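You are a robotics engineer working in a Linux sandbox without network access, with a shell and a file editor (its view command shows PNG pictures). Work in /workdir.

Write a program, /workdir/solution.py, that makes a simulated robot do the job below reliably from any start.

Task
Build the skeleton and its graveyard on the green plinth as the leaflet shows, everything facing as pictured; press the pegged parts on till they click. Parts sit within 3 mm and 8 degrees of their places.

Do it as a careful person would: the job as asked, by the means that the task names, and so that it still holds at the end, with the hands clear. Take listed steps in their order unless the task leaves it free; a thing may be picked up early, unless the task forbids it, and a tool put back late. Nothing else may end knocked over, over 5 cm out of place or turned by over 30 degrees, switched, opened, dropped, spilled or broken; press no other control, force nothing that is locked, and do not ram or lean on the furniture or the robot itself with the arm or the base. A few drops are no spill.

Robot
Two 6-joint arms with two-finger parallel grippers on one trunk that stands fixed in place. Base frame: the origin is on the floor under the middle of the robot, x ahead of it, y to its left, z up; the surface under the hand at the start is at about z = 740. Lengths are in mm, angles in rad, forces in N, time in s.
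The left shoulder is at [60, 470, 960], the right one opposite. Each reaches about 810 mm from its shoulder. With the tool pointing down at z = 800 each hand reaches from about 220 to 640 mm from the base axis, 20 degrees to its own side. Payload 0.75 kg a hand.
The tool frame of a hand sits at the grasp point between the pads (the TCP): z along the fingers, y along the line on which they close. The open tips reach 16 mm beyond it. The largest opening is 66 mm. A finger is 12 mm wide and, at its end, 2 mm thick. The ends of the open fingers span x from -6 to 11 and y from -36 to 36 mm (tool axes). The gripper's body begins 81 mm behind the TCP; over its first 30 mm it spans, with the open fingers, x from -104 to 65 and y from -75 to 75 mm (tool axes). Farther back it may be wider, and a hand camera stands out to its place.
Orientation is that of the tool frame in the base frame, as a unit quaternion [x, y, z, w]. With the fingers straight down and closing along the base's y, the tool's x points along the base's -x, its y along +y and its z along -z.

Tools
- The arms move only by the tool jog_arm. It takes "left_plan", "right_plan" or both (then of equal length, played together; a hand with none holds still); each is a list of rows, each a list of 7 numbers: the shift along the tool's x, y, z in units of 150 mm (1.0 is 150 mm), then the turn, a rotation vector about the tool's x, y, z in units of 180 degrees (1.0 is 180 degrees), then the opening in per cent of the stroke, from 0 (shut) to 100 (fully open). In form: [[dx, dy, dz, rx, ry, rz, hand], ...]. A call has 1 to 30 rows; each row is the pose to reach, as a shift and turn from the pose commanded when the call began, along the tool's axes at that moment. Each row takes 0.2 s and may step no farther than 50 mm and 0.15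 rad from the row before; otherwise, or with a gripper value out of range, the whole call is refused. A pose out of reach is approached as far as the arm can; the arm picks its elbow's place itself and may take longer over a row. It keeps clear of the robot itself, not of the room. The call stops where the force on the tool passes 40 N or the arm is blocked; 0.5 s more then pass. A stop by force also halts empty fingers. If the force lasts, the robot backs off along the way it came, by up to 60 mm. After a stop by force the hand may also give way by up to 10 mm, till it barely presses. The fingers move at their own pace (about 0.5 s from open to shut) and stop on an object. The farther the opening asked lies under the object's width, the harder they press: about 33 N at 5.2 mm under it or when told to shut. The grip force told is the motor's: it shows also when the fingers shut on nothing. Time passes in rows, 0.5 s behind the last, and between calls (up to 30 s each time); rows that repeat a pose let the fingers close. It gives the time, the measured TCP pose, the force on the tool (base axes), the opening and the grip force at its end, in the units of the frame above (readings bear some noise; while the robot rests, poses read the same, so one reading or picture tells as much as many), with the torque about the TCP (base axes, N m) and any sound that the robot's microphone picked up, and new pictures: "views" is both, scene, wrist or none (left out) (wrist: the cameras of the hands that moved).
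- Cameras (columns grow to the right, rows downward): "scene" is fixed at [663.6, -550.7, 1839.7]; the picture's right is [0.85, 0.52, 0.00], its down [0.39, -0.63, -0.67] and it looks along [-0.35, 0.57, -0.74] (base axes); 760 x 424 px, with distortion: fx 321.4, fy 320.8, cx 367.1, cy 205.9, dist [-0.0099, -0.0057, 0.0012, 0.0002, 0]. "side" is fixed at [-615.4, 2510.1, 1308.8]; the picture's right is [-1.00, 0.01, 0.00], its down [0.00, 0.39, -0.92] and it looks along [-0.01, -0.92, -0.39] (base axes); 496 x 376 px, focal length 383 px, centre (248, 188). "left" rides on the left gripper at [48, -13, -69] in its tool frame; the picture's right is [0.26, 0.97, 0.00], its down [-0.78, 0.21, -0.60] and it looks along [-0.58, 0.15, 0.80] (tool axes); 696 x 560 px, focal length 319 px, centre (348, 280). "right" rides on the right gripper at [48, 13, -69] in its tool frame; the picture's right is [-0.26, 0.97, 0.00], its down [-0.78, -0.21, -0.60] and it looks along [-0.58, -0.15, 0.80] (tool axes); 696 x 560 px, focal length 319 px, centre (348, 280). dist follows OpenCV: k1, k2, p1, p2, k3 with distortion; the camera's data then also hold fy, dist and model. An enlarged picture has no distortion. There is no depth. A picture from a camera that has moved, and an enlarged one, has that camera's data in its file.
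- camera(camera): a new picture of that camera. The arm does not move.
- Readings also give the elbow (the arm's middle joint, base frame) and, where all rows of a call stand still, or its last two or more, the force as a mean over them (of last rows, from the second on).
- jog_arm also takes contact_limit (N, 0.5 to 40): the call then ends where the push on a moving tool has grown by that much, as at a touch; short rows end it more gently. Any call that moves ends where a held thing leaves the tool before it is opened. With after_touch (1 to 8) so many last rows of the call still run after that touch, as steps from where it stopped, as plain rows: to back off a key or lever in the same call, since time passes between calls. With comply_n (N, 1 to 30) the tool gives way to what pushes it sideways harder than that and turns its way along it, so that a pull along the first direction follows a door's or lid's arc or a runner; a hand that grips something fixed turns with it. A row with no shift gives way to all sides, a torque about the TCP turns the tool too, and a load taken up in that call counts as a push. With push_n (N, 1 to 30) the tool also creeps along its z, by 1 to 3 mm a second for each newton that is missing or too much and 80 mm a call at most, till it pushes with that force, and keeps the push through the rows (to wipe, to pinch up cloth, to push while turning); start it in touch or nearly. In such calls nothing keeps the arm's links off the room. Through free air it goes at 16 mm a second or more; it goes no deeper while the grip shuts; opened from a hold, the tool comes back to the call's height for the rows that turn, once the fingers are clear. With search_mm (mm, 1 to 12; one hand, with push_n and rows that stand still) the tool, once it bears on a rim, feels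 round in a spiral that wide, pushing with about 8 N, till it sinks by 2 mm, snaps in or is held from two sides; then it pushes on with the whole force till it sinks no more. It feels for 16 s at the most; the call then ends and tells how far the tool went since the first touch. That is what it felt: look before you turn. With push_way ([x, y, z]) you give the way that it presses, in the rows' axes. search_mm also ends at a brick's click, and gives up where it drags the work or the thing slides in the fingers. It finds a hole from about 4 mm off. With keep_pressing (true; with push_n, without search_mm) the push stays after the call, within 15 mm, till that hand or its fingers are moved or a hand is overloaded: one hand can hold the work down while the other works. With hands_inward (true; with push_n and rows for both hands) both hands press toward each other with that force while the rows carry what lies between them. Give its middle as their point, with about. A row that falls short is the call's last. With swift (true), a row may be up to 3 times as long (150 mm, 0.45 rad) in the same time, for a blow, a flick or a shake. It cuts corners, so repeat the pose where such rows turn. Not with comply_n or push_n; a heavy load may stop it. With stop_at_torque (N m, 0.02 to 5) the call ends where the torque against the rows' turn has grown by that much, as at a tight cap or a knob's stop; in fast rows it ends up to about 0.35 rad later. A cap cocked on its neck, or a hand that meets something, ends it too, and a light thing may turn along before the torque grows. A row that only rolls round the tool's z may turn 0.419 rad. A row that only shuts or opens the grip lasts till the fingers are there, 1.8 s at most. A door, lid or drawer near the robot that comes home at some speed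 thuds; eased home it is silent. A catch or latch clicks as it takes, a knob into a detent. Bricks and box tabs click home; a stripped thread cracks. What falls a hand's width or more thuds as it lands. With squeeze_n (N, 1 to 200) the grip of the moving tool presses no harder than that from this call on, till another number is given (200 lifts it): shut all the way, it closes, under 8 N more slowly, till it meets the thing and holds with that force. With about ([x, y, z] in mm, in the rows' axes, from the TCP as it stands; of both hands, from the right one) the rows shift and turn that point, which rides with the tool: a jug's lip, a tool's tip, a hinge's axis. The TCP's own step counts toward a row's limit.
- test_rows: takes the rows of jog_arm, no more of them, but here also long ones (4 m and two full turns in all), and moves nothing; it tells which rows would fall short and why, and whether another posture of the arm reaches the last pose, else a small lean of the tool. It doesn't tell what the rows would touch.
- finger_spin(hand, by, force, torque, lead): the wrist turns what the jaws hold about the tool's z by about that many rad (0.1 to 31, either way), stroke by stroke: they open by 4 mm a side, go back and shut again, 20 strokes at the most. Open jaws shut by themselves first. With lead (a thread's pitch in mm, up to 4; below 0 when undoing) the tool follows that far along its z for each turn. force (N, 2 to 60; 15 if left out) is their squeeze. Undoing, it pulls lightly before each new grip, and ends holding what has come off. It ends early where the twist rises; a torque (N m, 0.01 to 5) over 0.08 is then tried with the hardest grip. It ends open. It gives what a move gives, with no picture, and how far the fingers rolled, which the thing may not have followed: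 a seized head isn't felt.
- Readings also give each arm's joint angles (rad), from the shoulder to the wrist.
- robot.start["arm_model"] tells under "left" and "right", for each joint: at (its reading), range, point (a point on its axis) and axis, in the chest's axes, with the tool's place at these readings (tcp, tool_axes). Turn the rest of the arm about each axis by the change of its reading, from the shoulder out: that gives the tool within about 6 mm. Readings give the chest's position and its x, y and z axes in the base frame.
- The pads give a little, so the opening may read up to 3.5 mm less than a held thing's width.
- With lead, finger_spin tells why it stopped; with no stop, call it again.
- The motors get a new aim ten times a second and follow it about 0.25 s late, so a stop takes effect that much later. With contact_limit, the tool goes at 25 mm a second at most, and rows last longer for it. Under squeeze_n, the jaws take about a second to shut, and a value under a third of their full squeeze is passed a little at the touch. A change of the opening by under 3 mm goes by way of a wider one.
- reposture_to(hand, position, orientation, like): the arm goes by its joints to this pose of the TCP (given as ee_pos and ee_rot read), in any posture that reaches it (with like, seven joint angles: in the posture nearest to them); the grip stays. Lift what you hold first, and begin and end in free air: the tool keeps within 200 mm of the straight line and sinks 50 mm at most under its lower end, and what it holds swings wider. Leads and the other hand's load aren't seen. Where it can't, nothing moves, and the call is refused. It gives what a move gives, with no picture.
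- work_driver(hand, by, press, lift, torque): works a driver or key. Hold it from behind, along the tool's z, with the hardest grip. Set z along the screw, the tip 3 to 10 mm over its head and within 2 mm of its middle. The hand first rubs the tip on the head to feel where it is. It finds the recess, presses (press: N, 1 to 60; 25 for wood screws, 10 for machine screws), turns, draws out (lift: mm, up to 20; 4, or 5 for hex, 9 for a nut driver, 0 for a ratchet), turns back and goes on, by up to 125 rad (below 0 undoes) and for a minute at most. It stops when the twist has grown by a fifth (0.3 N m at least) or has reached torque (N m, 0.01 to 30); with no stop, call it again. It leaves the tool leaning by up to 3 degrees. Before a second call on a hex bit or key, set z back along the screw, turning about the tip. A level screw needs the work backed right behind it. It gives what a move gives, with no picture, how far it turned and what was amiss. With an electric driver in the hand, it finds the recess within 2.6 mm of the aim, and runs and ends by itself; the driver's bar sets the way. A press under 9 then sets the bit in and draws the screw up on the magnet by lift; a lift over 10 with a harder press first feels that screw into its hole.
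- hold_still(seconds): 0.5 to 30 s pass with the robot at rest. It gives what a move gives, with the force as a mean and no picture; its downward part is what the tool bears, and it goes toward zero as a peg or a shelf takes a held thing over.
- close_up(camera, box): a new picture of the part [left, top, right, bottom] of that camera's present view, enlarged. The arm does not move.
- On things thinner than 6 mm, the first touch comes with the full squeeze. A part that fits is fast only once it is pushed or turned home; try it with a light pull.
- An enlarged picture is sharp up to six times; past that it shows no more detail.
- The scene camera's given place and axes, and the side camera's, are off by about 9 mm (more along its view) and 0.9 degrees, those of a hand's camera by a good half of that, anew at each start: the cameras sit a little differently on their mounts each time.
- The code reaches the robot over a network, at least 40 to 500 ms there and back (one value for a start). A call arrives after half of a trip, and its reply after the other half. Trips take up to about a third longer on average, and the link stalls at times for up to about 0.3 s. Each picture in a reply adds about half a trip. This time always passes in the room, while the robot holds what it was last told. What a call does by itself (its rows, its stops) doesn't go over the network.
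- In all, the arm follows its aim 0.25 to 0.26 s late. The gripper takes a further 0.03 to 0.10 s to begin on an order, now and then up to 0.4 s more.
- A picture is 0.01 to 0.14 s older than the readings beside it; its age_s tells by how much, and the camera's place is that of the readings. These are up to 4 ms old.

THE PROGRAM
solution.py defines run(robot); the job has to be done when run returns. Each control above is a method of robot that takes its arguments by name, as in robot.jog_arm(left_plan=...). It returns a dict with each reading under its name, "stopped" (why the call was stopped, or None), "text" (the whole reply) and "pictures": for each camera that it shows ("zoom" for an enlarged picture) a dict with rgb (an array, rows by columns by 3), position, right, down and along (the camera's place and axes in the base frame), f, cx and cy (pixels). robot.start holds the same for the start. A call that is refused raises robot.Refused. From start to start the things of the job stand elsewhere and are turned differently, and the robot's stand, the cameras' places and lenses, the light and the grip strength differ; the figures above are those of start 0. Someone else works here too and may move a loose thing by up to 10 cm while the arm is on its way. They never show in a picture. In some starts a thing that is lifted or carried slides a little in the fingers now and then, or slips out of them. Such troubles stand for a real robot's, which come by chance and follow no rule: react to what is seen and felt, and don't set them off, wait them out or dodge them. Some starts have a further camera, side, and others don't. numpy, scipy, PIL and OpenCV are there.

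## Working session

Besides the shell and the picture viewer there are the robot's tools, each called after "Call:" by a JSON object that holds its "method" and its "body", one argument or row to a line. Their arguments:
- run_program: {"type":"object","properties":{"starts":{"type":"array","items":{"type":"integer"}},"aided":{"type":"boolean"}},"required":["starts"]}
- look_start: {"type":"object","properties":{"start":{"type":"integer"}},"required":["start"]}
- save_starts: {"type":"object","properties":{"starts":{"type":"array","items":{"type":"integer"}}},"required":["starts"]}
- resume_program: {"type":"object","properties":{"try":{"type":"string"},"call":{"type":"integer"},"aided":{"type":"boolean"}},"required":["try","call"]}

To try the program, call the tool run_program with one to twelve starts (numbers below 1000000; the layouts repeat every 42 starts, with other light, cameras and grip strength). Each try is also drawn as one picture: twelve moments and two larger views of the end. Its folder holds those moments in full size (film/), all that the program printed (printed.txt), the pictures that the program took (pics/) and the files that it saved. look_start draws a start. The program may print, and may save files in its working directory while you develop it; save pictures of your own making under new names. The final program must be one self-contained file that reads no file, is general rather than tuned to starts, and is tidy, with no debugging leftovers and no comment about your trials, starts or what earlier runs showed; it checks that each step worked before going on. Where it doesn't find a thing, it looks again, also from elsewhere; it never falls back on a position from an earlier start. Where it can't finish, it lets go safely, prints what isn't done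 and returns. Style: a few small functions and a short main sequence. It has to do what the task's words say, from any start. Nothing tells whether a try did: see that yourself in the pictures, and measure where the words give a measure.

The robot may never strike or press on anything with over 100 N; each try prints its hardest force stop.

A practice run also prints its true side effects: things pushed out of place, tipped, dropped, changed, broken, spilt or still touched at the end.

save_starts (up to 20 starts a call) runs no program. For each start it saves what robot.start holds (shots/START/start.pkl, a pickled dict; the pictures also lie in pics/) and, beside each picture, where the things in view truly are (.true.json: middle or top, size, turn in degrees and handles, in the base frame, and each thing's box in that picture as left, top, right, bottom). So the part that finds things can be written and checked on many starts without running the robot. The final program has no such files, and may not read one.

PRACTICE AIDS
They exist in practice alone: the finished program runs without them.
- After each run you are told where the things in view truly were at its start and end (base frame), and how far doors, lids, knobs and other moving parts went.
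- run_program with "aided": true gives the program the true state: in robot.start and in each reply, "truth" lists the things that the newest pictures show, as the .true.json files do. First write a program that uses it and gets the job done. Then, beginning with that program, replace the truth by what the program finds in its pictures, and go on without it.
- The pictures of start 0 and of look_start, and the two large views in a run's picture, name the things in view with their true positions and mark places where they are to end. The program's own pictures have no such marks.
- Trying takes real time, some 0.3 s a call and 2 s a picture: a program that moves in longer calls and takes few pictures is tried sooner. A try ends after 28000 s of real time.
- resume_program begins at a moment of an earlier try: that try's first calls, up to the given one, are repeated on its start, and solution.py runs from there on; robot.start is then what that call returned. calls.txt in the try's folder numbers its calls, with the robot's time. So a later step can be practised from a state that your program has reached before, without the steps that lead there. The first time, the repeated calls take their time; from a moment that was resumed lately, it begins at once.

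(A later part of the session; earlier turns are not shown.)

Call:
{"method": "run_program", "body": {
  "starts": [0]
}}

```text
start 0: the program ran to its end; ended at 7 s after 9 calls; force stops 0; side effects: none; picture: runs/004_start0/film.png
truly, at the start (base frame, mm): graveyard plinth middle [421.0, -101.0, 771.0], turned -135.0 degrees; gravestone middle [486.0, -260.0, 776.0], turned -90.0 degrees; grave cross middle [486.0, -336.0, 779.0], turned -90.0 degrees; picket fence middle [431.0, -260.0, 766.0], turned -90.0 degrees; picket fence middle [431.0, -336.0, 766.0], turned -90.0 degrees; toy candle middle [388.0, -298.0, 770.0], turned -90.0 degrees; leg bone middle [464.0, 169.0, 767.0], turned 180.0 degrees; arm bone middle [465.0, 93.0, 768.0], turned 180.0 degrees; leg bone middle [464.0, 131.0, 767.0], turned 180.0 degrees; arm bone middle [465.0, 55.0, 768.0], turned 180.0 degrees; grinning pumpkin middle [220.0, -148.0, 755.0], turned 99.0 degrees; raven middle [233.0, -206.0, 757.0], turned 78.0 degrees; pelvis middle [472.0, 232.0, 753.0], turned 179.0 degrees; backbone middle [335.0, 226.0, 758.0], turned -136.0 degrees; ribcage middle [212.0, 63.0, 765.0], turned -77.0 degrees; grinning skull middle [354.0, 86.0, 773.0], turned -74.0 degrees
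truly, at the end (base frame, mm): graveyard plinth middle [421.0, -101.0, 771.0], turned -135.0 degrees; gravestone middle [486.0, -260.0, 776.0], turned -90.0 degrees; grave cross middle [486.0, -336.0, 779.0], turned -90.0 degrees; picket fence middle [431.0, -260.0, 766.0], turned -90.0 degrees; picket fence middle [431.0, -336.0, 766.0], turned -90.0 degrees; toy candle middle [388.0, -298.0, 770.0], turned -90.0 degrees; leg bone middle [464.0, 169.0, 767.0], turned 180.0 degrees; arm bone middle [465.0, 93.0, 768.0], turned 180.0 degrees; leg bone middle [464.0, 131.0, 767.0], turned 180.0 degrees; arm bone middle [465.0, 55.0, 768.0], turned 180.0 degrees; grinning pumpkin middle [220.0, -148.0, 755.0], turned 99.0 degrees; raven middle [233.0, -206.0, 757.0], turned 78.0 degrees; pelvis middle [472.0, 232.0, 753.0], turned 179.0 degrees; backbone middle [335.0, 226.0, 758.0], turned -136.0 degrees; ribcage middle [212.0, 63.0, 765.0], turned -77.0 degrees; grinning skull middle [354.0, 86.0, 773.0], turned -74.0 degrees
 f, cx and cy of its own
{'position': (3,), 'right': (3,), 'down': (3,), 'along': (3,), 'f': 661.9, 'cx': 198.7, 'cy': -20.7, 'age_s': 0.021, 'rgb': (560, 696, 3)}
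5.60 times; it has an f, cx and cy of its own
{'position': (3,), 'right': (3,), 'down': (3,), 'along': (3,), 'f': 1787.1, 'cx': 392.8, 'cy': -168.0, 'age_s': 0.041, 'rgb': (560, 696, 3)}
2.95 times; it has an f, cx and cy of its own
{'position': (3,), 'right': (3,), 'down': (3,), 'along': (3,), 'f': 940.6, 'cx': 135.8, 'cy': 589.5, 'age_s': 0.025, 'rgb': (560, 696, 3)}
4.31 times; it has an f, cx and cy of its own
{'position': (3,), 'right': (3,), 'down': (3,), 'along': (3,), 'f': 1374.7, 'cx': 684.0, 'cy': 473.8, 'age_s': 0.029, 'rgb': (560, 696, 3)}
3.87 times; it has an f, cx and cy of its own
{'position': (3,), 'right': (3,), 'down': (3,), 'along': (3,), 'f': 1234.0, 'cx': 436.9, 'cy': 512.0, 'age_s': 0.047, 'rgb': (560, 696, 3)}
clock: 6.4
left_ee_pos: [329.2, 129.9, 1052.2]
left_ee_rot: [0.002, 1.0, 0.008, -0.007]
left_contact_force: [1.2, -1.6, 1.7]
left_wrist_torque: [0.05, -0.01, 0.04]
left_width: 66.0
left_grip_force: 0.0
left_joint angles: [0.901, 0.276, 0.0, 1.23, 0.002, 1.658, 0.897]
left_elbow: [145.9, 361.0, 1232.0]
right_ee_pos: [326.2, -133.2, 1047.0]
right_ee_rot: [-0.006, 0.95, -0.009, -0.312]
right_contact_force: [-8.4, -7.8, -3.3]
right_wrist_torque: [0.04, -0.09, 0.05]
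right_width: 66.0
right_grip_force: 0.1
right_joint angles: [0.724, 0.585, 0.0, 0.883, 0.466, 2.138, 0.873]
right_elbow: [221.0, -327.1, 1176.9]
right joints allow a turn about the tool's z of: [2.094, -3.84]
chest position: [0.1, -0.0, 959.9]
chest axes: [[1.0, 0.0, 0.0], [0.0, 1.0, 0.0], [0.0, 0.0, 1.0]]
dict_keys(['stopped', 'text', 'clock', 'left_ee_pos', 'left_ee_rot', 'left_contact_force', 'left_wrist_torque', 'left_width', 'left_grip_force', 'left_joint angles', 'left_elbow', 'right_ee_pos', 'right_ee_rot', 'right_contact_force', 'right_wrist_torque', 'right_width', 'right_grip_force', 'right_joint angles', 'right_elbow', "right joints allow a turn about the tool's z of", 'chest position', 'chest axes', 'pictures'])
{'stopped': None, 'text': "right hand would fall short: row 1 (row 1: the arm would meet the robot's body; short by 201.0 mm and 0.0 rad; no clear posture reaches the last pose from here)", 'right hand would fall short': "row 1 (row 1: the arm would meet the robot's body; short by 201.0 mm and 0.0 rad; no clear posture reaches the last pose from here)", 'pictures': {}}
['Refused', 'start']
```

```bash
cd /workdir; ls -R runs/004_start0; cat runs/004_start0/calls.txt; head -30 runs/004_start0/printed.txt
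```

```text
runs/004_start0:
calls.txt
film
film.png
pics
printed.txt
solution.py

runs/004_start0/film:
00_0s.png
01_0s.png
02_0s.png
03_6s.png
04_6s.png
05_6s.png
06_6s.png
07_6s.png
08_6s.png
09_7s.png
10_7s.png
11_7s.png

runs/004_start0/pics:
000_left.json
000_left.png
000_right.json
000_right.png
000_scene.json
000_scene.png
000_side.json
000_side.png
001_zoom.json
001_zoom.png
002_zoom.json
002_zoom.png
003_zoom.json
003_zoom.png
004_zoom.json
004_zoom.png
005_zoom.json
005_zoom.png
006_zoom.json
006_zoom.png
007_zoom.json
007_zoom.png
008_right.json
008_right.png
1 0.2 s close_up
2 0.9 s close_up
3 1.7 s close_up
4 2.4 s close_up
5 3.0 s close_up
6 3.6 s close_up
7 4.3 s close_up
8 6.4 s jog_arm
9 7.1 s test_rows
2.39 times; it has an f, cx and cy of its own
{'position': (3,), 'right': (3,), 'down': (3,), 'along': (3,), 'f': 768.3, 'cx': 131.5, 'cy': -105.6, 'age_s': 0.034, 'rgb': (422, 760, 3)}
2.21 times; it has an f, cx and cy of its own
{'position': (3,), 'right': (3,), 'down': (3,), 'along': (3,), 'f': 709.5, 'cx': 373.5, 'cy': -9.2, 'age_s': 0.038, 'rgb': (422, 760, 3)}
2.07 times; it has an f, cx and cy of its own
{'position': (3,), 'right': (3,), 'down': (3,), 'along': (3,), 'f': 661.9, 'cx': 198.7, 'cy': -20.7, 'age_s': 0.021, 'rgb': (560, 696, 3)}
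5.60 times; it has an f, cx and cy of its own
{'position': (3,), 'right': (3,), 'down': (3,), 'along': (3,), 'f': 1787.1, 'cx': 392.8, 'cy': -168.0, 'age_s': 0.041, 'rgb': (560, 696, 3)}
2.95 times; it has an f, cx and cy of its own
{'position': (3,), 'right': (3,), 'down': (3,), 'along': (3,), 'f': 940.6, 'cx': 135.8, 'cy': 589.5, 'age_s': 0.025, 'rgb': (560, 696, 3)}
4.31 times; it has an f, cx and cy of its own
{'position': (3,), 'right': (3,), 'down': (3,), 'along': (3,), 'f': 1374.7, 'cx': 684.0, 'cy': 473.8, 'age_s': 0.029, 'rgb': (560, 696, 3)}
3.87 times; it has an f, cx and cy of its own
{'position': (3,), 'right': (3,), 'down': (3,), 'along': (3,), 'f': 1234.0, 'cx': 436.9, 'cy': 512.0, 'age_s': 0.047, 'rgb': (560, 696, 3)}
clock: 6.4
left_ee_pos: [329.2, 129.9, 1052.2]
left_ee_rot: [0.002, 1.0, 0.008, -0.007]
left_contact_force: [1.2, -1.6, 1.7]
left_wrist_torque: [0.05, -0.01, 0.04]
left_width: 66.0
left_grip_force: 0.0
left_joint angles: [0.901, 0.276, 0.0, 1.23, 0.002, 1.658, 0.897]
left_elbow: [145.9, 361.0, 1232.0]
right_ee_pos: [326.2, -133.2, 1047.0]
right_ee_rot: [-0.006, 0.95, -0.009, -0.312]
right_contact_force: [-8.4, -7.8, -3.3]
right_wrist_torque: [0.04, -0.09, 0.05]
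right_width: 66.0
right_grip_force: 0.1
right_joint angles: [0.724, 0.585, 0.0, 0.883, 0.466, 2.138, 0.873]
```

View /workdir/runs/004_start0/film.png

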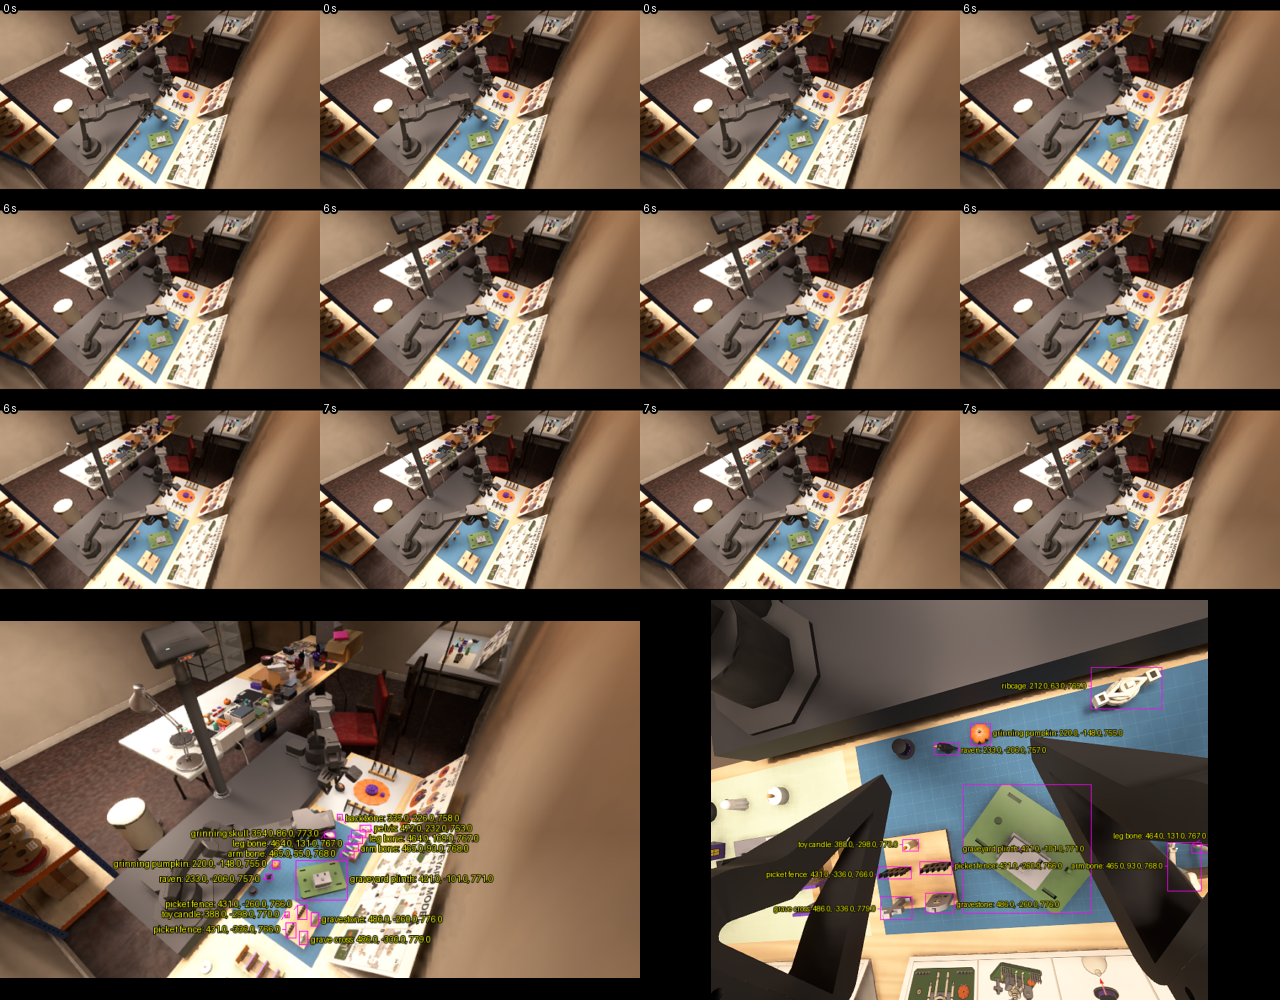

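```bash
cd /workdir; python3 - <<'E'
import cv2,numpy as np
P='runs/004_start0/pics/'
a=[cv2.imread(P+f'00{i}_zoom.png') for i in range(1,8)]
cv2.imwrite('/tmp/a.png',np.vstack([a[0],a[1]]))
cv2.imwrite('/tmp/b.png',np.vstack([np.hstack([a[3][::-1,::-1],a[4][::-1,::-1]]),np.hstack([a[5][::-1,::-1],a[6][::-1,::-1]])]))
E
```

```text
(no output)
```

View /tmp/a.png

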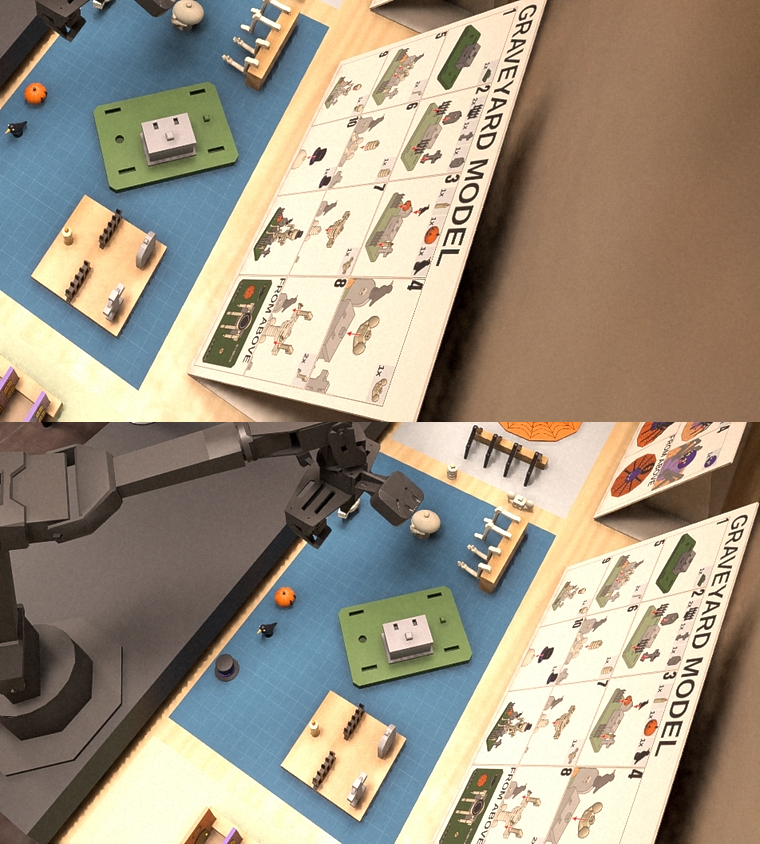

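View /tmp/b.png

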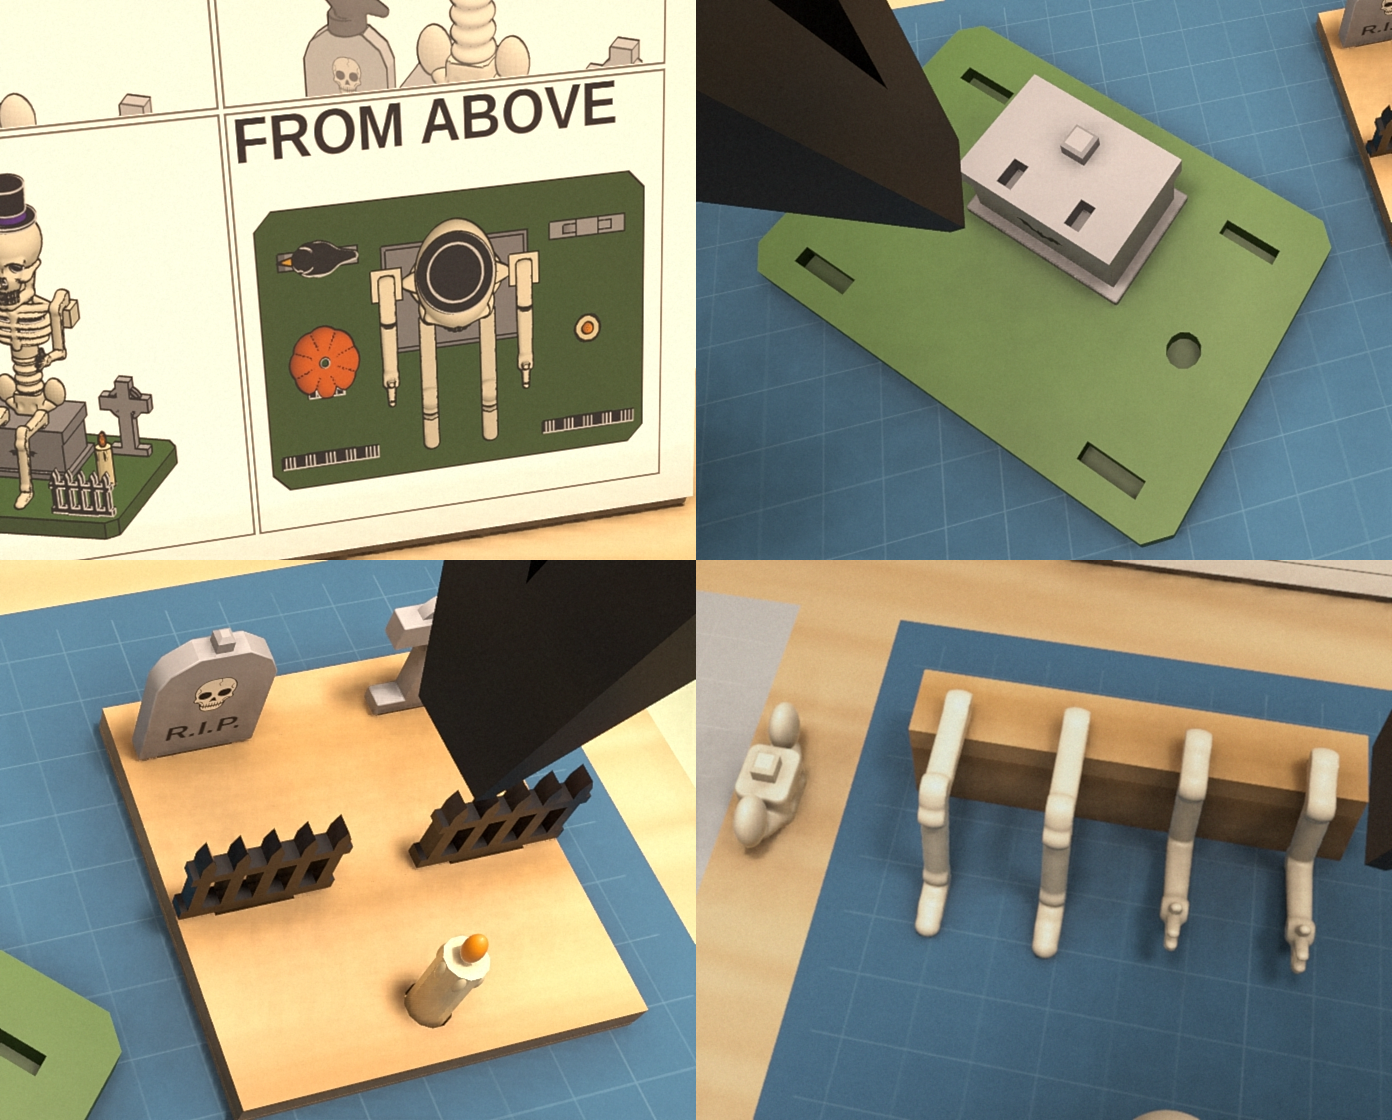

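```bash
mkdir -p /workdir/dev; cd /workdir; cat > dev/base.py <<'E'
import numpy as np, cv2, pickle
from scipy.spatial.transform import Rotation as Rot
DOWN=np.diag([-1.,1,-1])
def Rz(a): return Rot.from_rotvec([0,0,a]).as_matrix()
def Ry(a): return Rot.from_rotvec([0,a,0]).as_matrix()
def Rx(a): return Rot.from_rotvec([a,0,0]).as_matrix()
rad=np.radians
class Arm:
    def __init__(s,robot,side):
        s.robot,s.side=robot,side
        s.r=robot.start
        s.p,s.R=s.read(); s.g=100
    def read(s):
        return np.array(s.r[s.side+'_ee_pos'],float),Rot.from_quat(s.r[s.side+'_ee_rot']).as_matrix()
    def go(s,p=None,R=None,g=None,step=30,astep=0.12,hold=0,**kw):
        p=s.p if p is None else np.array(p,float); R=s.R if R is None else R
        g=s.g if g is None else g
        while True:
            d=s.R.T@(p-s.p); w=Rot.from_matrix(s.R.T@R).as_rotvec()
            n=int(max(1,np.ceil(np.linalg.norm(d)/step),np.ceil(np.linalg.norm(w)/astep)))
            m=min(n,30-hold)
            rows=[[*(d*i/n/150),*(w*i/n/np.pi),g] for i in range(1,m+1)]
            rows+=[rows[-1]]*hold
            s.r=s.robot.jog_arm(**{s.side+'_plan':[[float(x) for x in r] for r in rows]},**kw)
            s.p=s.p+s.R@d*m/n; s.R=s.R@Rot.from_rotvec(w*m/n).as_matrix(); s.g=g
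            if s.r['stopped']:
                print('STOP',s.r['stopped']); s.p,s.R=s.read(); return s.r
            if m==n: return s.r
E
cat dev/base.py > solution.py; cat >> solution.py <<'E'
def run(robot):
    a=Arm(robot,'right'); l=Arm(robot,'left')
    l.go([300,300,1050])
    r=a.go([450,-150,1050],Ry(rad(-45))@DOWN@Rz(rad(15)),views='wrist'); print(r['text'])
    r=a.go([470,-150,1000],Ry(rad(-60))@DOWN@Rz(rad(15)),views='wrist'); print(r['text'])
    r=a.go([470,-150,1100],Ry(rad(-60))@DOWN@Rz(rad(15)),views='wrist'); print(r['text'])
E
```

```text
(no output)
```

Call:
{"method": "run_program", "body": {
  "starts": [0]
}}

```text
start 0: the program ran to its end; ended at 9 s after 4 calls; force stops 0; side effects: none; picture: runs/005_start0/film.png
truly, at the start (base frame, mm): graveyard plinth middle [421.0, -101.0, 771.0], turned -135.0 degrees; gravestone middle [486.0, -260.0, 776.0], turned -90.0 degrees; grave cross middle [486.0, -336.0, 779.0], turned -90.0 degrees; picket fence middle [431.0, -260.0, 766.0], turned -90.0 degrees; picket fence middle [431.0, -336.0, 766.0], turned -90.0 degrees; toy candle middle [388.0, -298.0, 770.0], turned -90.0 degrees; leg bone middle [464.0, 169.0, 767.0], turned 180.0 degrees; arm bone middle [465.0, 93.0, 768.0], turned 180.0 degrees; leg bone middle [464.0, 131.0, 767.0], turned 180.0 degrees; arm bone middle [465.0, 55.0, 768.0], turned 180.0 degrees; grinning pumpkin middle [220.0, -148.0, 755.0], turned 99.0 degrees; raven middle [233.0, -206.0, 757.0], turned 78.0 degrees; pelvis middle [472.0, 232.0, 753.0], turned 179.0 degrees; backbone middle [335.0, 226.0, 758.0], turned -136.0 degrees; ribcage middle [212.0, 63.0, 765.0], turned -77.0 degrees; grinning skull middle [354.0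, 86.0, 773.0], turned -74.0 degrees
truly, at the end (base frame, mm): graveyard plinth middle [421.0, -101.0, 771.0], turned -135.0 degrees; gravestone middle [486.0, -260.0, 776.0], turned -90.0 degrees; grave cross middle [486.0, -336.0, 779.0], turned -90.0 degrees; picket fence middle [431.0, -260.0, 766.0], turned -90.0 degrees; picket fence middle [431.0, -336.0, 766.0], turned -90.0 degrees; toy candle middle [388.0, -298.0, 770.0], turned -90.0 degrees; leg bone middle [464.0, 169.0, 767.0], turned 180.0 degrees; arm bone middle [465.0, 93.0, 768.0], turned 180.0 degrees; leg bone middle [464.0, 131.0, 767.0], turned 180.0 degrees; arm bone middle [465.0, 55.0, 768.0], turned 180.0 degrees; grinning pumpkin middle [220.0, -148.0, 755.0], turned 99.0 degrees; raven middle [233.0, -206.0, 757.0], turned 78.0 degrees; pelvis middle [472.0, 232.0, 753.0], turned 179.0 degrees; backbone middle [335.0, 226.0, 758.0], turned -136.0 degrees; grinning skull middle [354.0, 86.0, 773.0], turned -74.0 degrees; top hat middle [214.0, -291.0, 753.0], turned 161.0 degrees
clock: 4.5
left_ee_pos: [300.6, 297.9, 1047.7]
left_ee_rot: [0.001, 1.0, 0.005, -0.01]
left_contact_force: [3.2, -3.5, 2.4]
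left_wrist_torque: [0.0, 0.06, 0.06]
left_width: 66.0
left_grip_force: 0.0
left_joint angles: [0.618, -0.194, 0.0, 1.826, 0.005, 1.531, 0.614]
left_elbow: [60.9, 469.9, 1266.1]
right_ee_pos: [449.9, -149.7, 1050.1]
right_ee_rot: [0.122, 0.918, 0.049, 0.375]
right_contact_force: [3.2, 4.2, 1.5]
right_wrist_torque: [-0.04, 0.1, 0.04]
right_width: 66.0
right_grip_force: 0.0
right_joint angles: [0.908, 0.176, 0.0, 1.569, -0.719, 0.991, 1.454]
right_elbow: [127.8, -381.8, 1245.1]
right joints allow a turn about the tool's z of: [1.571, -4.538]
chest position: [0.1, -0.0, 959.9]
chest axes: [[1.0, 0.0, 0.0], [0.0, 1.0, 0.0], [0.0, 0.0, 1.0]]
clock: 6.3
left_ee_pos: [300.5, 297.9, 1047.5]
left_ee_rot: [0.001, 1.0, 0.005, -0.01]
left_contact_force: [3.5, -4.0, 2.4]
left_wrist_torque: [0.0, 0.04, 0.08]
left_width: 66.0
left_grip_force: 0.0
left_joint angles: [0.618, -0.194, 0.0, 1.827, 0.005, 1.531, 0.614]
left_elbow: [60.0, 469.8, 1266.1]
right_ee_pos: [471.4, -150.1, 1006.5]
right_ee_rot: [0.12, 0.858, 0.068, 0.495]
right_contact_force: [0.7, 0.6, 2.9]
right_wrist_torque: [-0.04, 0.07, 0.01]
right_width: 66.0
right_grip_force: 0.0
right_joint angles: [0.93, 0.241, 0.0, 1.78, -1.255, 0.82, 1.995]
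right_elbow: [137.0, -365.9, 1236.9]
right joints allow a turn about the tool's z of: [1.047, -5.061]
chest position: [0.1, -0.0, 959.9]
chest axes: [[1.0, 0.0, 0.0], [0.0, 1.0, 0.0], [0.0, 0.0, 1.0]]
clock: 8.3
left_ee_pos: [300.4, 298.1, 1047.4]
left_ee_rot: [0.001, 1.0, 0.005, -0.01]
left_contact_force: [2.7, -4.1, 2.0]
left_wrist_torque: [0.0, 0.05, 0.12]
left_width: 66.0
left_grip_force: 0.0
left_joint angles: [0.618, -0.194, 0.0, 1.827, 0.005, 1.531, 0.614]
left_elbow: [60.0, 469.8, 1266.1]
right_ee_pos: [470.8, -150.8, 1090.5]
right_ee_rot: [0.113, 0.863, 0.058, 0.49]
right_contact_force: [0.9, 0.7, -4.3]
right_wrist_torque: [0.05, -0.06, 0.01]
right_width: 66.0
right_grip_force: 0.0
right_joint angles: [0.93, 0.157, 0.0, 1.595, -1.031, 0.942, 1.641]
right_elbow: [122.9, -384.9, 1246.9]
right joints allow a turn about the tool's z of: [1.396, -4.712]
chest position: [0.1, -0.0, 959.9]
chest axes: [[1.0, 0.0, 0.0], [0.0, 1.0, 0.0], [0.0, 0.0, 1.0]]
```

```bash
cd /workdir; cat > dev/mont.py <<'E'
import sys,cv2,numpy as np,os
def mont(files,out='/tmp/m.png',cols=2,scale=1,flip=True,label=True):
    ims=[]
    for f in files:
        im=cv2.imread(f) if isinstance(f,str) else f
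        if flip: im=im[::-1,::-1].copy()
        if scale!=1: im=cv2.resize(im,None,fx=scale,fy=scale,interpolation=cv2.INTER_AREA if scale<1 else cv2.INTER_CUBIC)
        if label and isinstance(f,str): cv2.putText(im,os.path.basename(f)[:-4],(4,16),0,0.5,(255,0,255),1)
        ims.append(im)
    h=max(i.shape[0] for i in ims); w=max(i.shape[1] for i in ims)
    rows=(len(ims)+cols-1)//cols
    M=np.zeros((rows*h,cols*w,3),np.uint8)
    for k,i in enumerate(ims): M[k//cols*h:k//cols*h+i.shape[0],k%cols*w:k%cols*w+i.shape[1]]=i
    cv2.imwrite(out,M)
if __name__=='__main__':
    mont(sys.argv[4:],cols=int(sys.argv[1]),scale=float(sys.argv[2]),flip=sys.argv[3]=='1')
E
python3 dev/mont.py 2 0.7 0 runs/005_start0/pics/00[1-9]*.png
```

```text
(no output)
```

View /tmp/m.png

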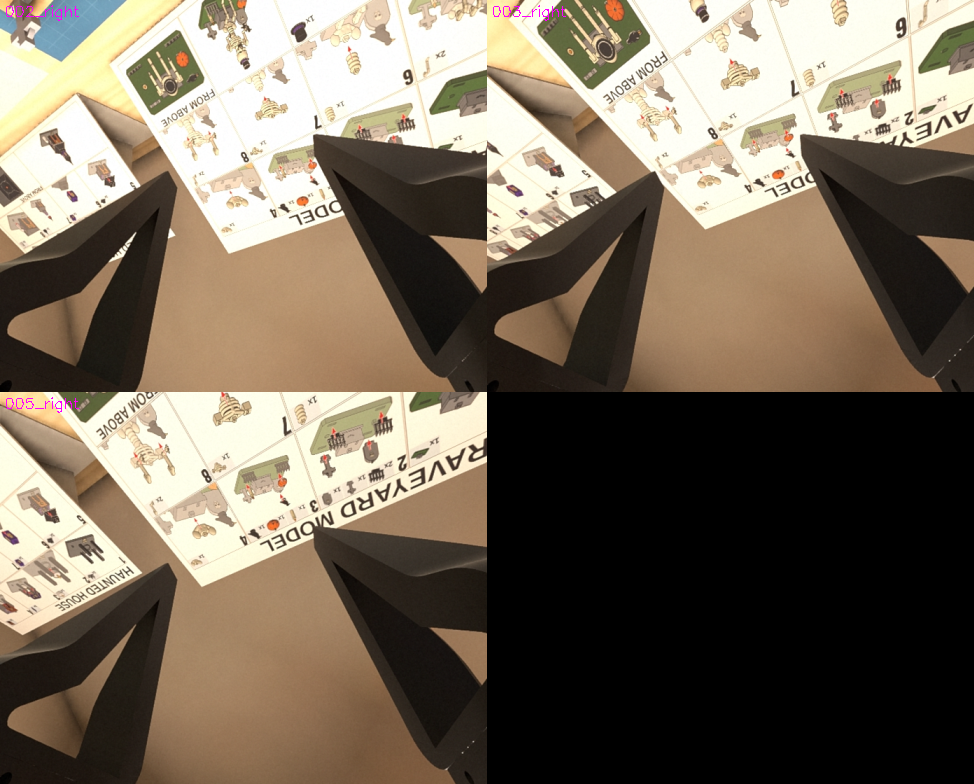

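```bash
cd /workdir; python3 - <<'E'
import json,numpy as np
def cam(f): return json.load(open(f))
def ray(c,u,v):
    d=np.array(c['along'])+np.array(c['right'])*(u-c['cx'])/c['f']+np.array(c['down'])*(v-c['cy'])/c['f']; return np.array(c['position']),d/np.linalg.norm(d)
def tri(rs):
    A=sum(np.eye(3)-np.outer(d,d) for o,d in rs); b=sum((np.eye(3)-np.outer(d,d))@o for o,d in rs); return np.linalg.solve(A,b)
z=cam('runs/004_start0/pics/001_zoom.json')
r2=cam('runs/005_start0/pics/002_right.json')
print(tri([ray(z,422,420),ray(r2,229/.7,253/.7)]), tri([ray(z,190,374),ray(r2,111/.7,62/.7)]))
o,d=ray(z,343,60); print(o+d*(745-o[2])/d[2])
o,d=ray(z,190,374); print(o+d*(745-o[2])/d[2])
E
```

```text
[ 813.44315307 -339.16534759 1069.88966817] [ 621.35790265 -339.91236952  707.24280783]
[622.98508249 163.54968231 745.        ]
[ 622.60205617 -347.09908679  745.        ]
```

```bash
cd /workdir; cat >> dev/base.py <<'E'
def proj(c,P):
    d=np.asarray(P,float)-c['position']; z=d@c['along']
    return np.stack([c['cx']+c['f']*(d@c['right'])/z,c['cy']+c.get('fy',c['f'])*(d@c['down'])/z],-1)
E
cat dev/base.py > solution.py; cat >> solution.py <<'E'
def run(robot):
    a=Arm(robot,'right'); l=Arm(robot,'left')
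    l.go([300,350,1050])
    O=np.array([813,163,1070.]); U=np.array([0,-510,0.]); V=np.array([622-813,0,740-1070.])
    for col in range(4):
        y=163-510*(col+.5)/4
        r=a.go([500,y-20,1100],Ry(rad(-35))@DOWN@Rz(rad(-15)),views='wrist'); c=r['pictures']['right']
        for row in range(3):
            u0,u1=col/4-.02,(col+1)/4+.02; v0,v1=.08+row*.3-.03,.08+(row+1)*.3+.03
            Q=np.array([O+U*u+V*v for u,v in[(u0,v0),(u1,v0),(u1,v1),(u0,v1)]])
            q=proj(c,Q); box=[max(0,q[:,0].min()),max(0,q[:,1].min()),min(695,q[:,0].max()),min(559,q[:,1].max())]
            z=robot.close_up(camera='right',box=[int(b) for b in box])['pictures']['zoom']
            H=cv2.getPerspectiveTransform(proj(z,Q).astype('f'),np.array([[0,0],[600,0],[600,560],[0,560]],'f'))
            cv2.imwrite(f'panel{row}{col}.png',cv2.warpPerspective(z['rgb'][...,::-1],H,(600,560)))
E
```

```text
(no output)
```

Call:
{"method": "run_program", "body": {
  "starts": [0]
}}

```text
start 0: the program ran to its end; ended at 20 s after 17 calls; force stops 0; side effects: none; picture: runs/006_start0/film.png
truly, at the start (base frame, mm): graveyard plinth middle [421.0, -101.0, 771.0], turned -135.0 degrees; gravestone middle [486.0, -260.0, 776.0], turned -90.0 degrees; grave cross middle [486.0, -336.0, 779.0], turned -90.0 degrees; picket fence middle [431.0, -260.0, 766.0], turned -90.0 degrees; picket fence middle [431.0, -336.0, 766.0], turned -90.0 degrees; toy candle middle [388.0, -298.0, 770.0], turned -90.0 degrees; leg bone middle [464.0, 169.0, 767.0], turned 180.0 degrees; arm bone middle [465.0, 93.0, 768.0], turned 180.0 degrees; leg bone middle [464.0, 131.0, 767.0], turned 180.0 degrees; arm bone middle [465.0, 55.0, 768.0], turned 180.0 degrees; grinning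 pumpkin middle [220.0, -148.0, 755.0], turned 99.0 degrees; raven middle [233.0, -206.0, 757.0], turned 78.0 degrees; pelvis middle [472.0, 232.0, 753.0], turned 179.0 degrees; backbone middle [335.0, 226.0, 758.0], turned -136.0 degrees; ribcage middle [212.0, 63.0, 765.0], turned -77.0 degrees; grinning skull middle [354.0, 86.0, 773.0], turned -74.0 degrees
truly, at the end (base frame, mm): graveyard plinth middle [421.0, -101.0, 771.0], turned -135.0 degrees; gravestone middle [486.0, -260.0, 776.0], turned -90.0 degrees; grave cross middle [486.0, -336.0, 779.0], turned -90.0 degrees; picket fence middle [431.0, -260.0, 766.0], turned -90.0 degrees; picket fence middle [431.0, -336.0, 766.0], turned -90.0 degrees; toy candle middle [388.0, -298.0, 770.0], turned -90.0 degrees; leg bone middle [464.0, 169.0, 767.0], turned 180.0 degrees; arm bone middle [465.0, 93.0, 768.0], turned 180.0 degrees; leg bone middle [464.0, 131.0, 767.0], turned 180.0 degrees; arm bone middle [465.0, 55.0, 768.0], turned 180.0 degrees; grinning pumpkin middle [220.0, -148.0, 755.0], turned 99.0 degrees; raven middle [233.0, -206.0, 757.0], turned 78.0 degrees; pelvis middle [472.0, 232.0, 753.0], turned 179.0 degrees; backbone middle [335.0, 226.0, 758.0], turned -136.0 degrees; ribcage middle [212.0, 63.0, 765.0], turned -77.0 degrees; grinning skull middle [354.0, 86.0, 773.0], turned -74.0 degrees
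```

```bash
cd /workdir; ls runs/006_start0; cd runs/006_start0; python3 ../../dev/mont.py 2 1 0 panel00.png panel01.png panel02.png panel03.png; cp /tmp/m.png /tmp/m0.png;python3 ../../dev/mont.py 2 1 0 panel1?.png; cp /tmp/m.png /tmp/m1.png;python3 ../../dev/mont.py 2 1 0 panel2?.png; cp /tmp/m.png /tmp/m2.png
```

```text
calls.txt
film
film.png
panel00.png
panel01.png
panel02.png
panel03.png
panel10.png
panel11.png
panel12.png
panel13.png
panel20.png
panel21.png
panel22.png
panel23.png
pics
printed.txt
solution.py
```

View /tmp/m0.png

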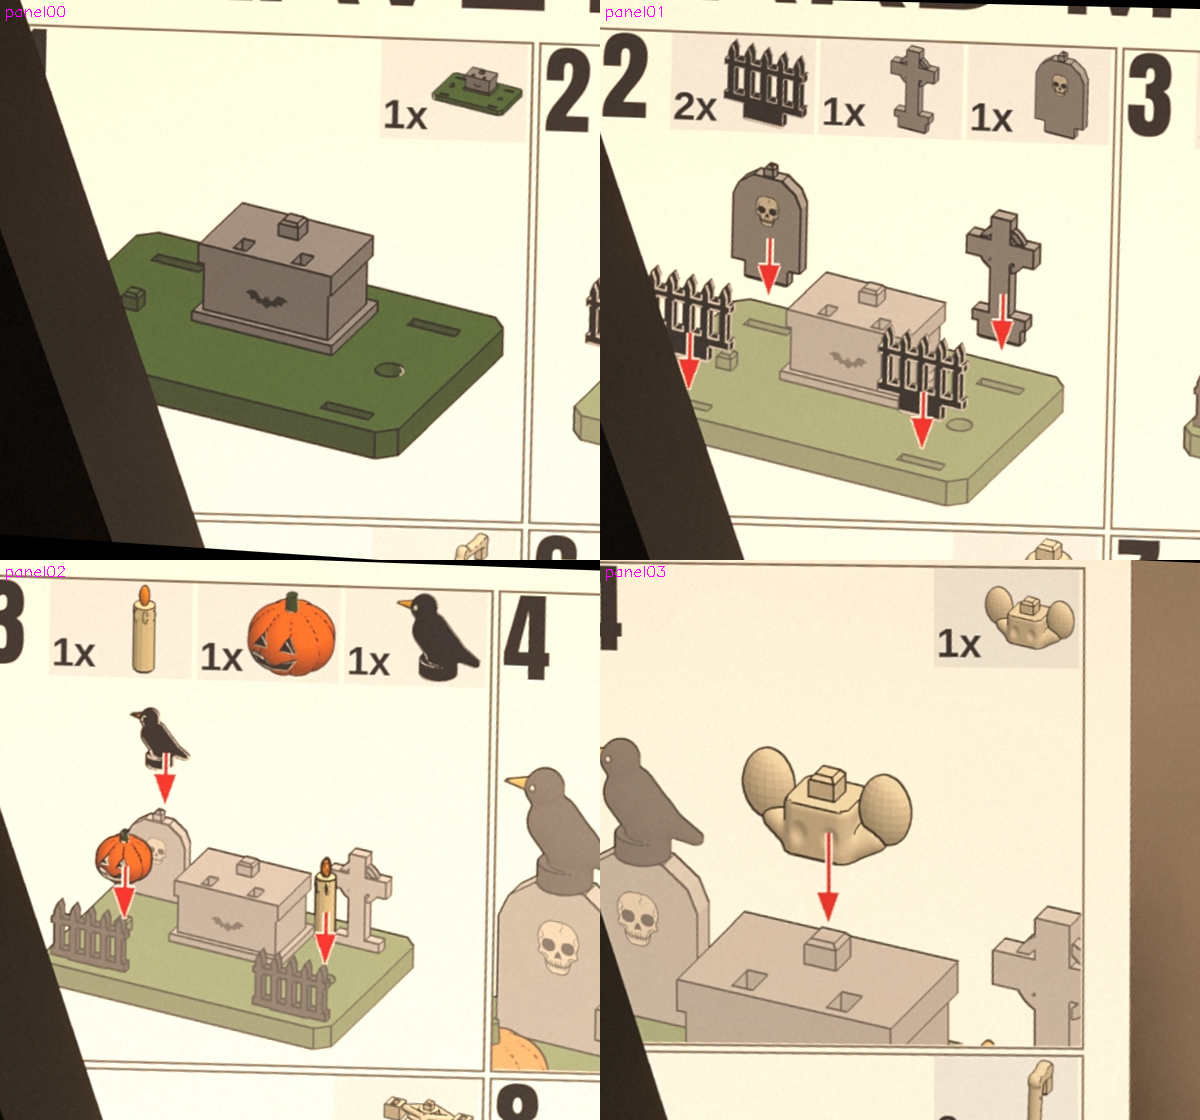

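View /tmp/m1.png

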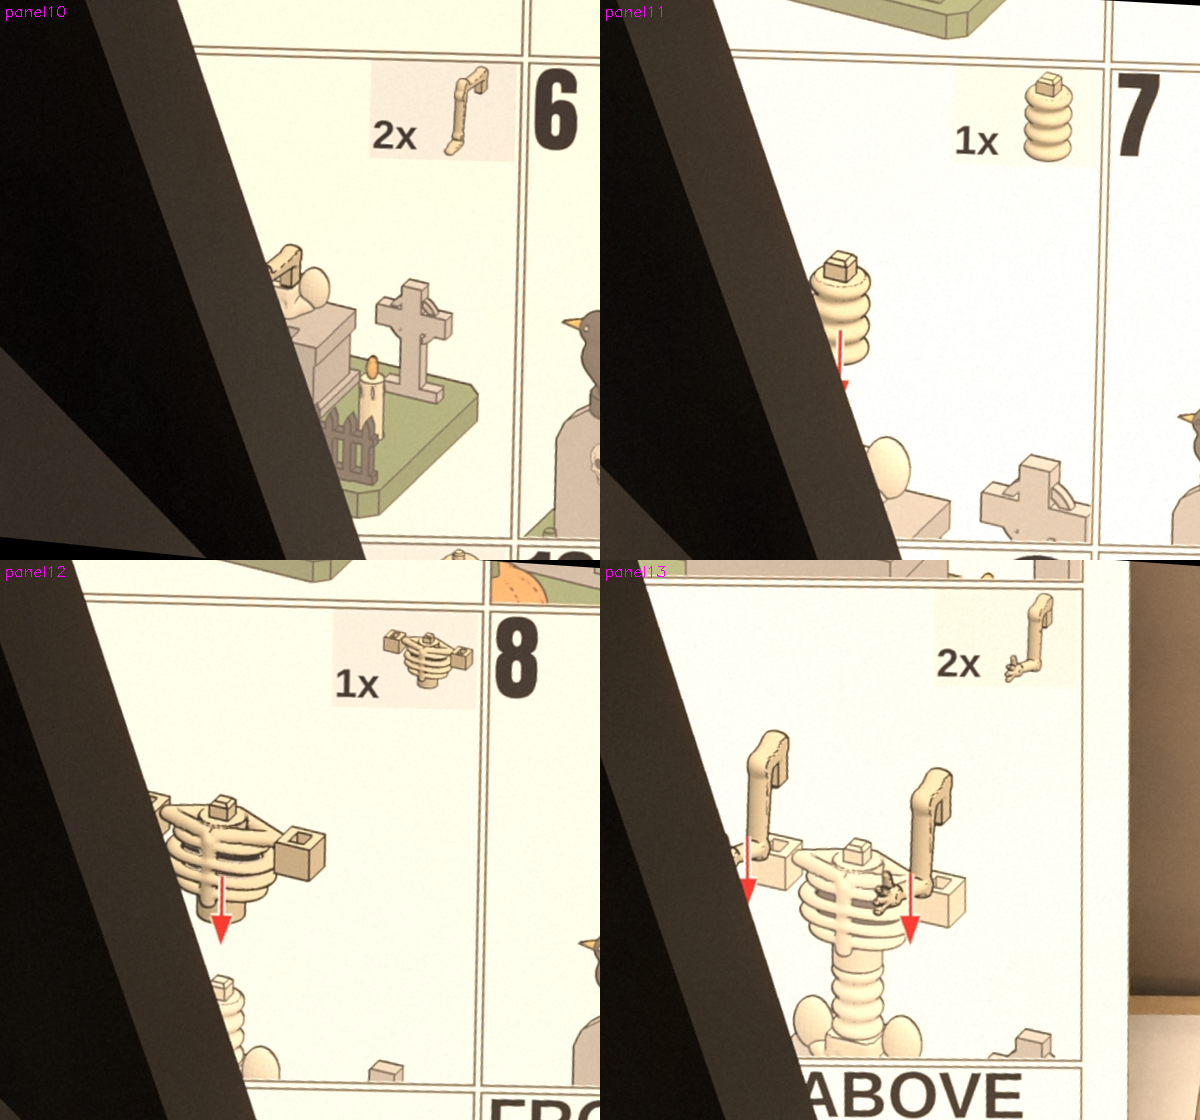

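View /tmp/m2.png

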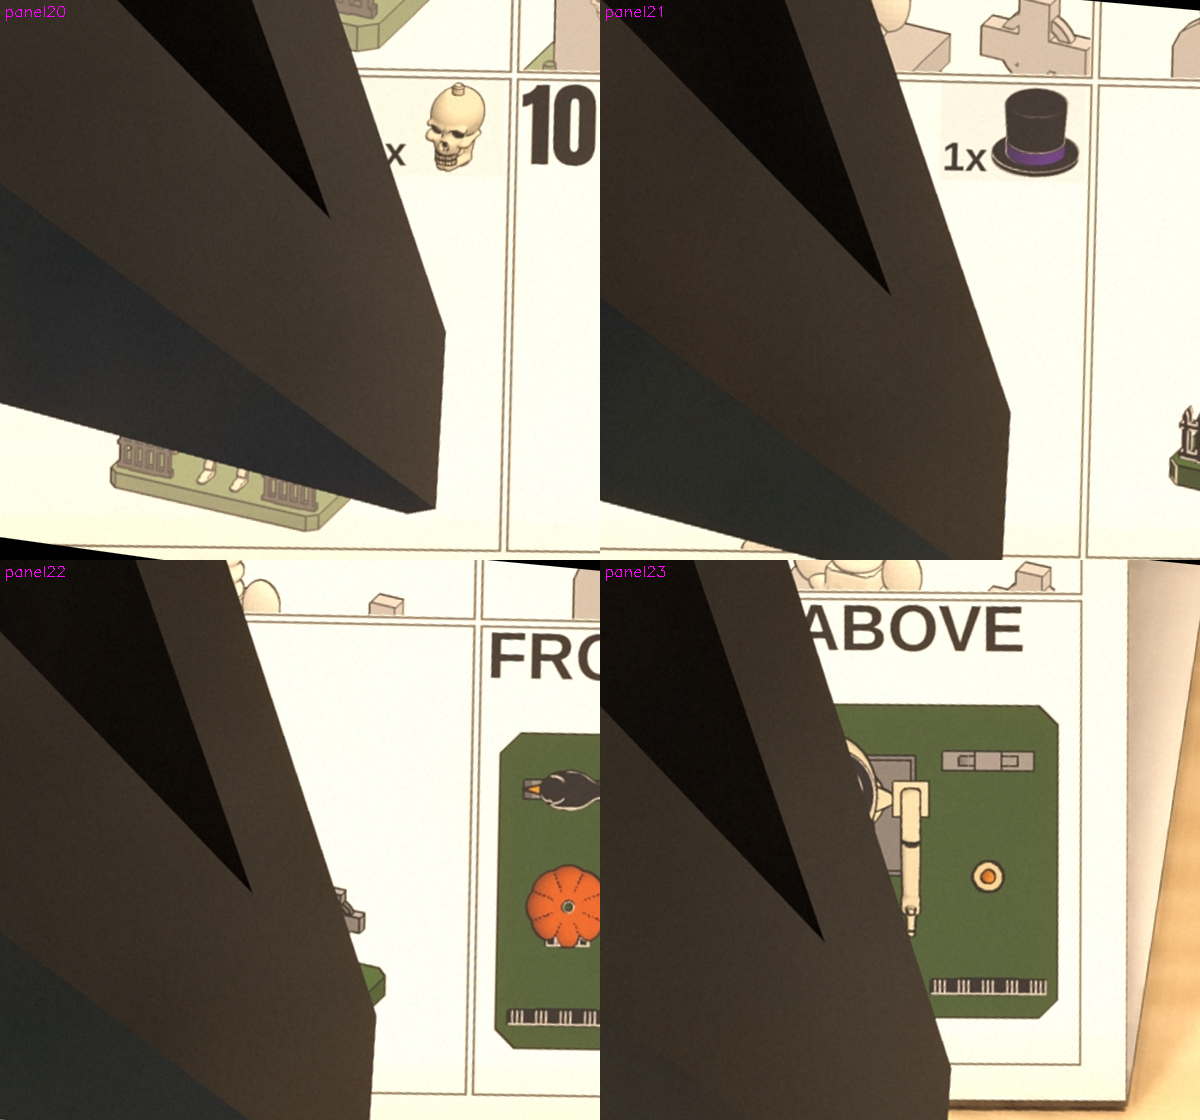

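```bash
cd /workdir; sed -i 's/a.go(\[500,y-20,1100\]/a.go([500,y+50,1100]/; s/for row in range(3)/for row in range(1,3)/' solution.py; python3 - <<'E'
import json,numpy as np,cv2,pickle,sys
sys.path.insert(0,'dev')
from base import *
from mont import mont
ims=[]
for s in range(42):
    d=pickle.load(open(f'shots/{s}/start.pkl','rb'))
    T=json.load(open(f'shots/{s}/pics/000_scene.true.json'))['things']
    g=[t for t in T if t['name']=='gravestone'][0]['centre']
    off=np.array([g[0]-486,g[1]+260,0])
    O=np.array([813,163,1070.])+off; U=np.array([0,-510,0.]); V=np.array([622-813,0,740-1070.])
    Q=np.array([O+U*u+V*v for u,v in[(.7,.62),(1.05,.62),(1.05,1.05),(.7,1.05)]])
    c=d['pictures']['right']
    H=cv2.getPerspectiveTransform(proj(c,Q).astype('f'),np.array([[0,0],[180,0],[180,160],[0,160]],'f'))
    ims.append(cv2.warpPerspective(c['rgb'][...,::-1],H,(180,160)))
mont(ims,cols=7,flip=False)
E
```

```text
(no output)
```

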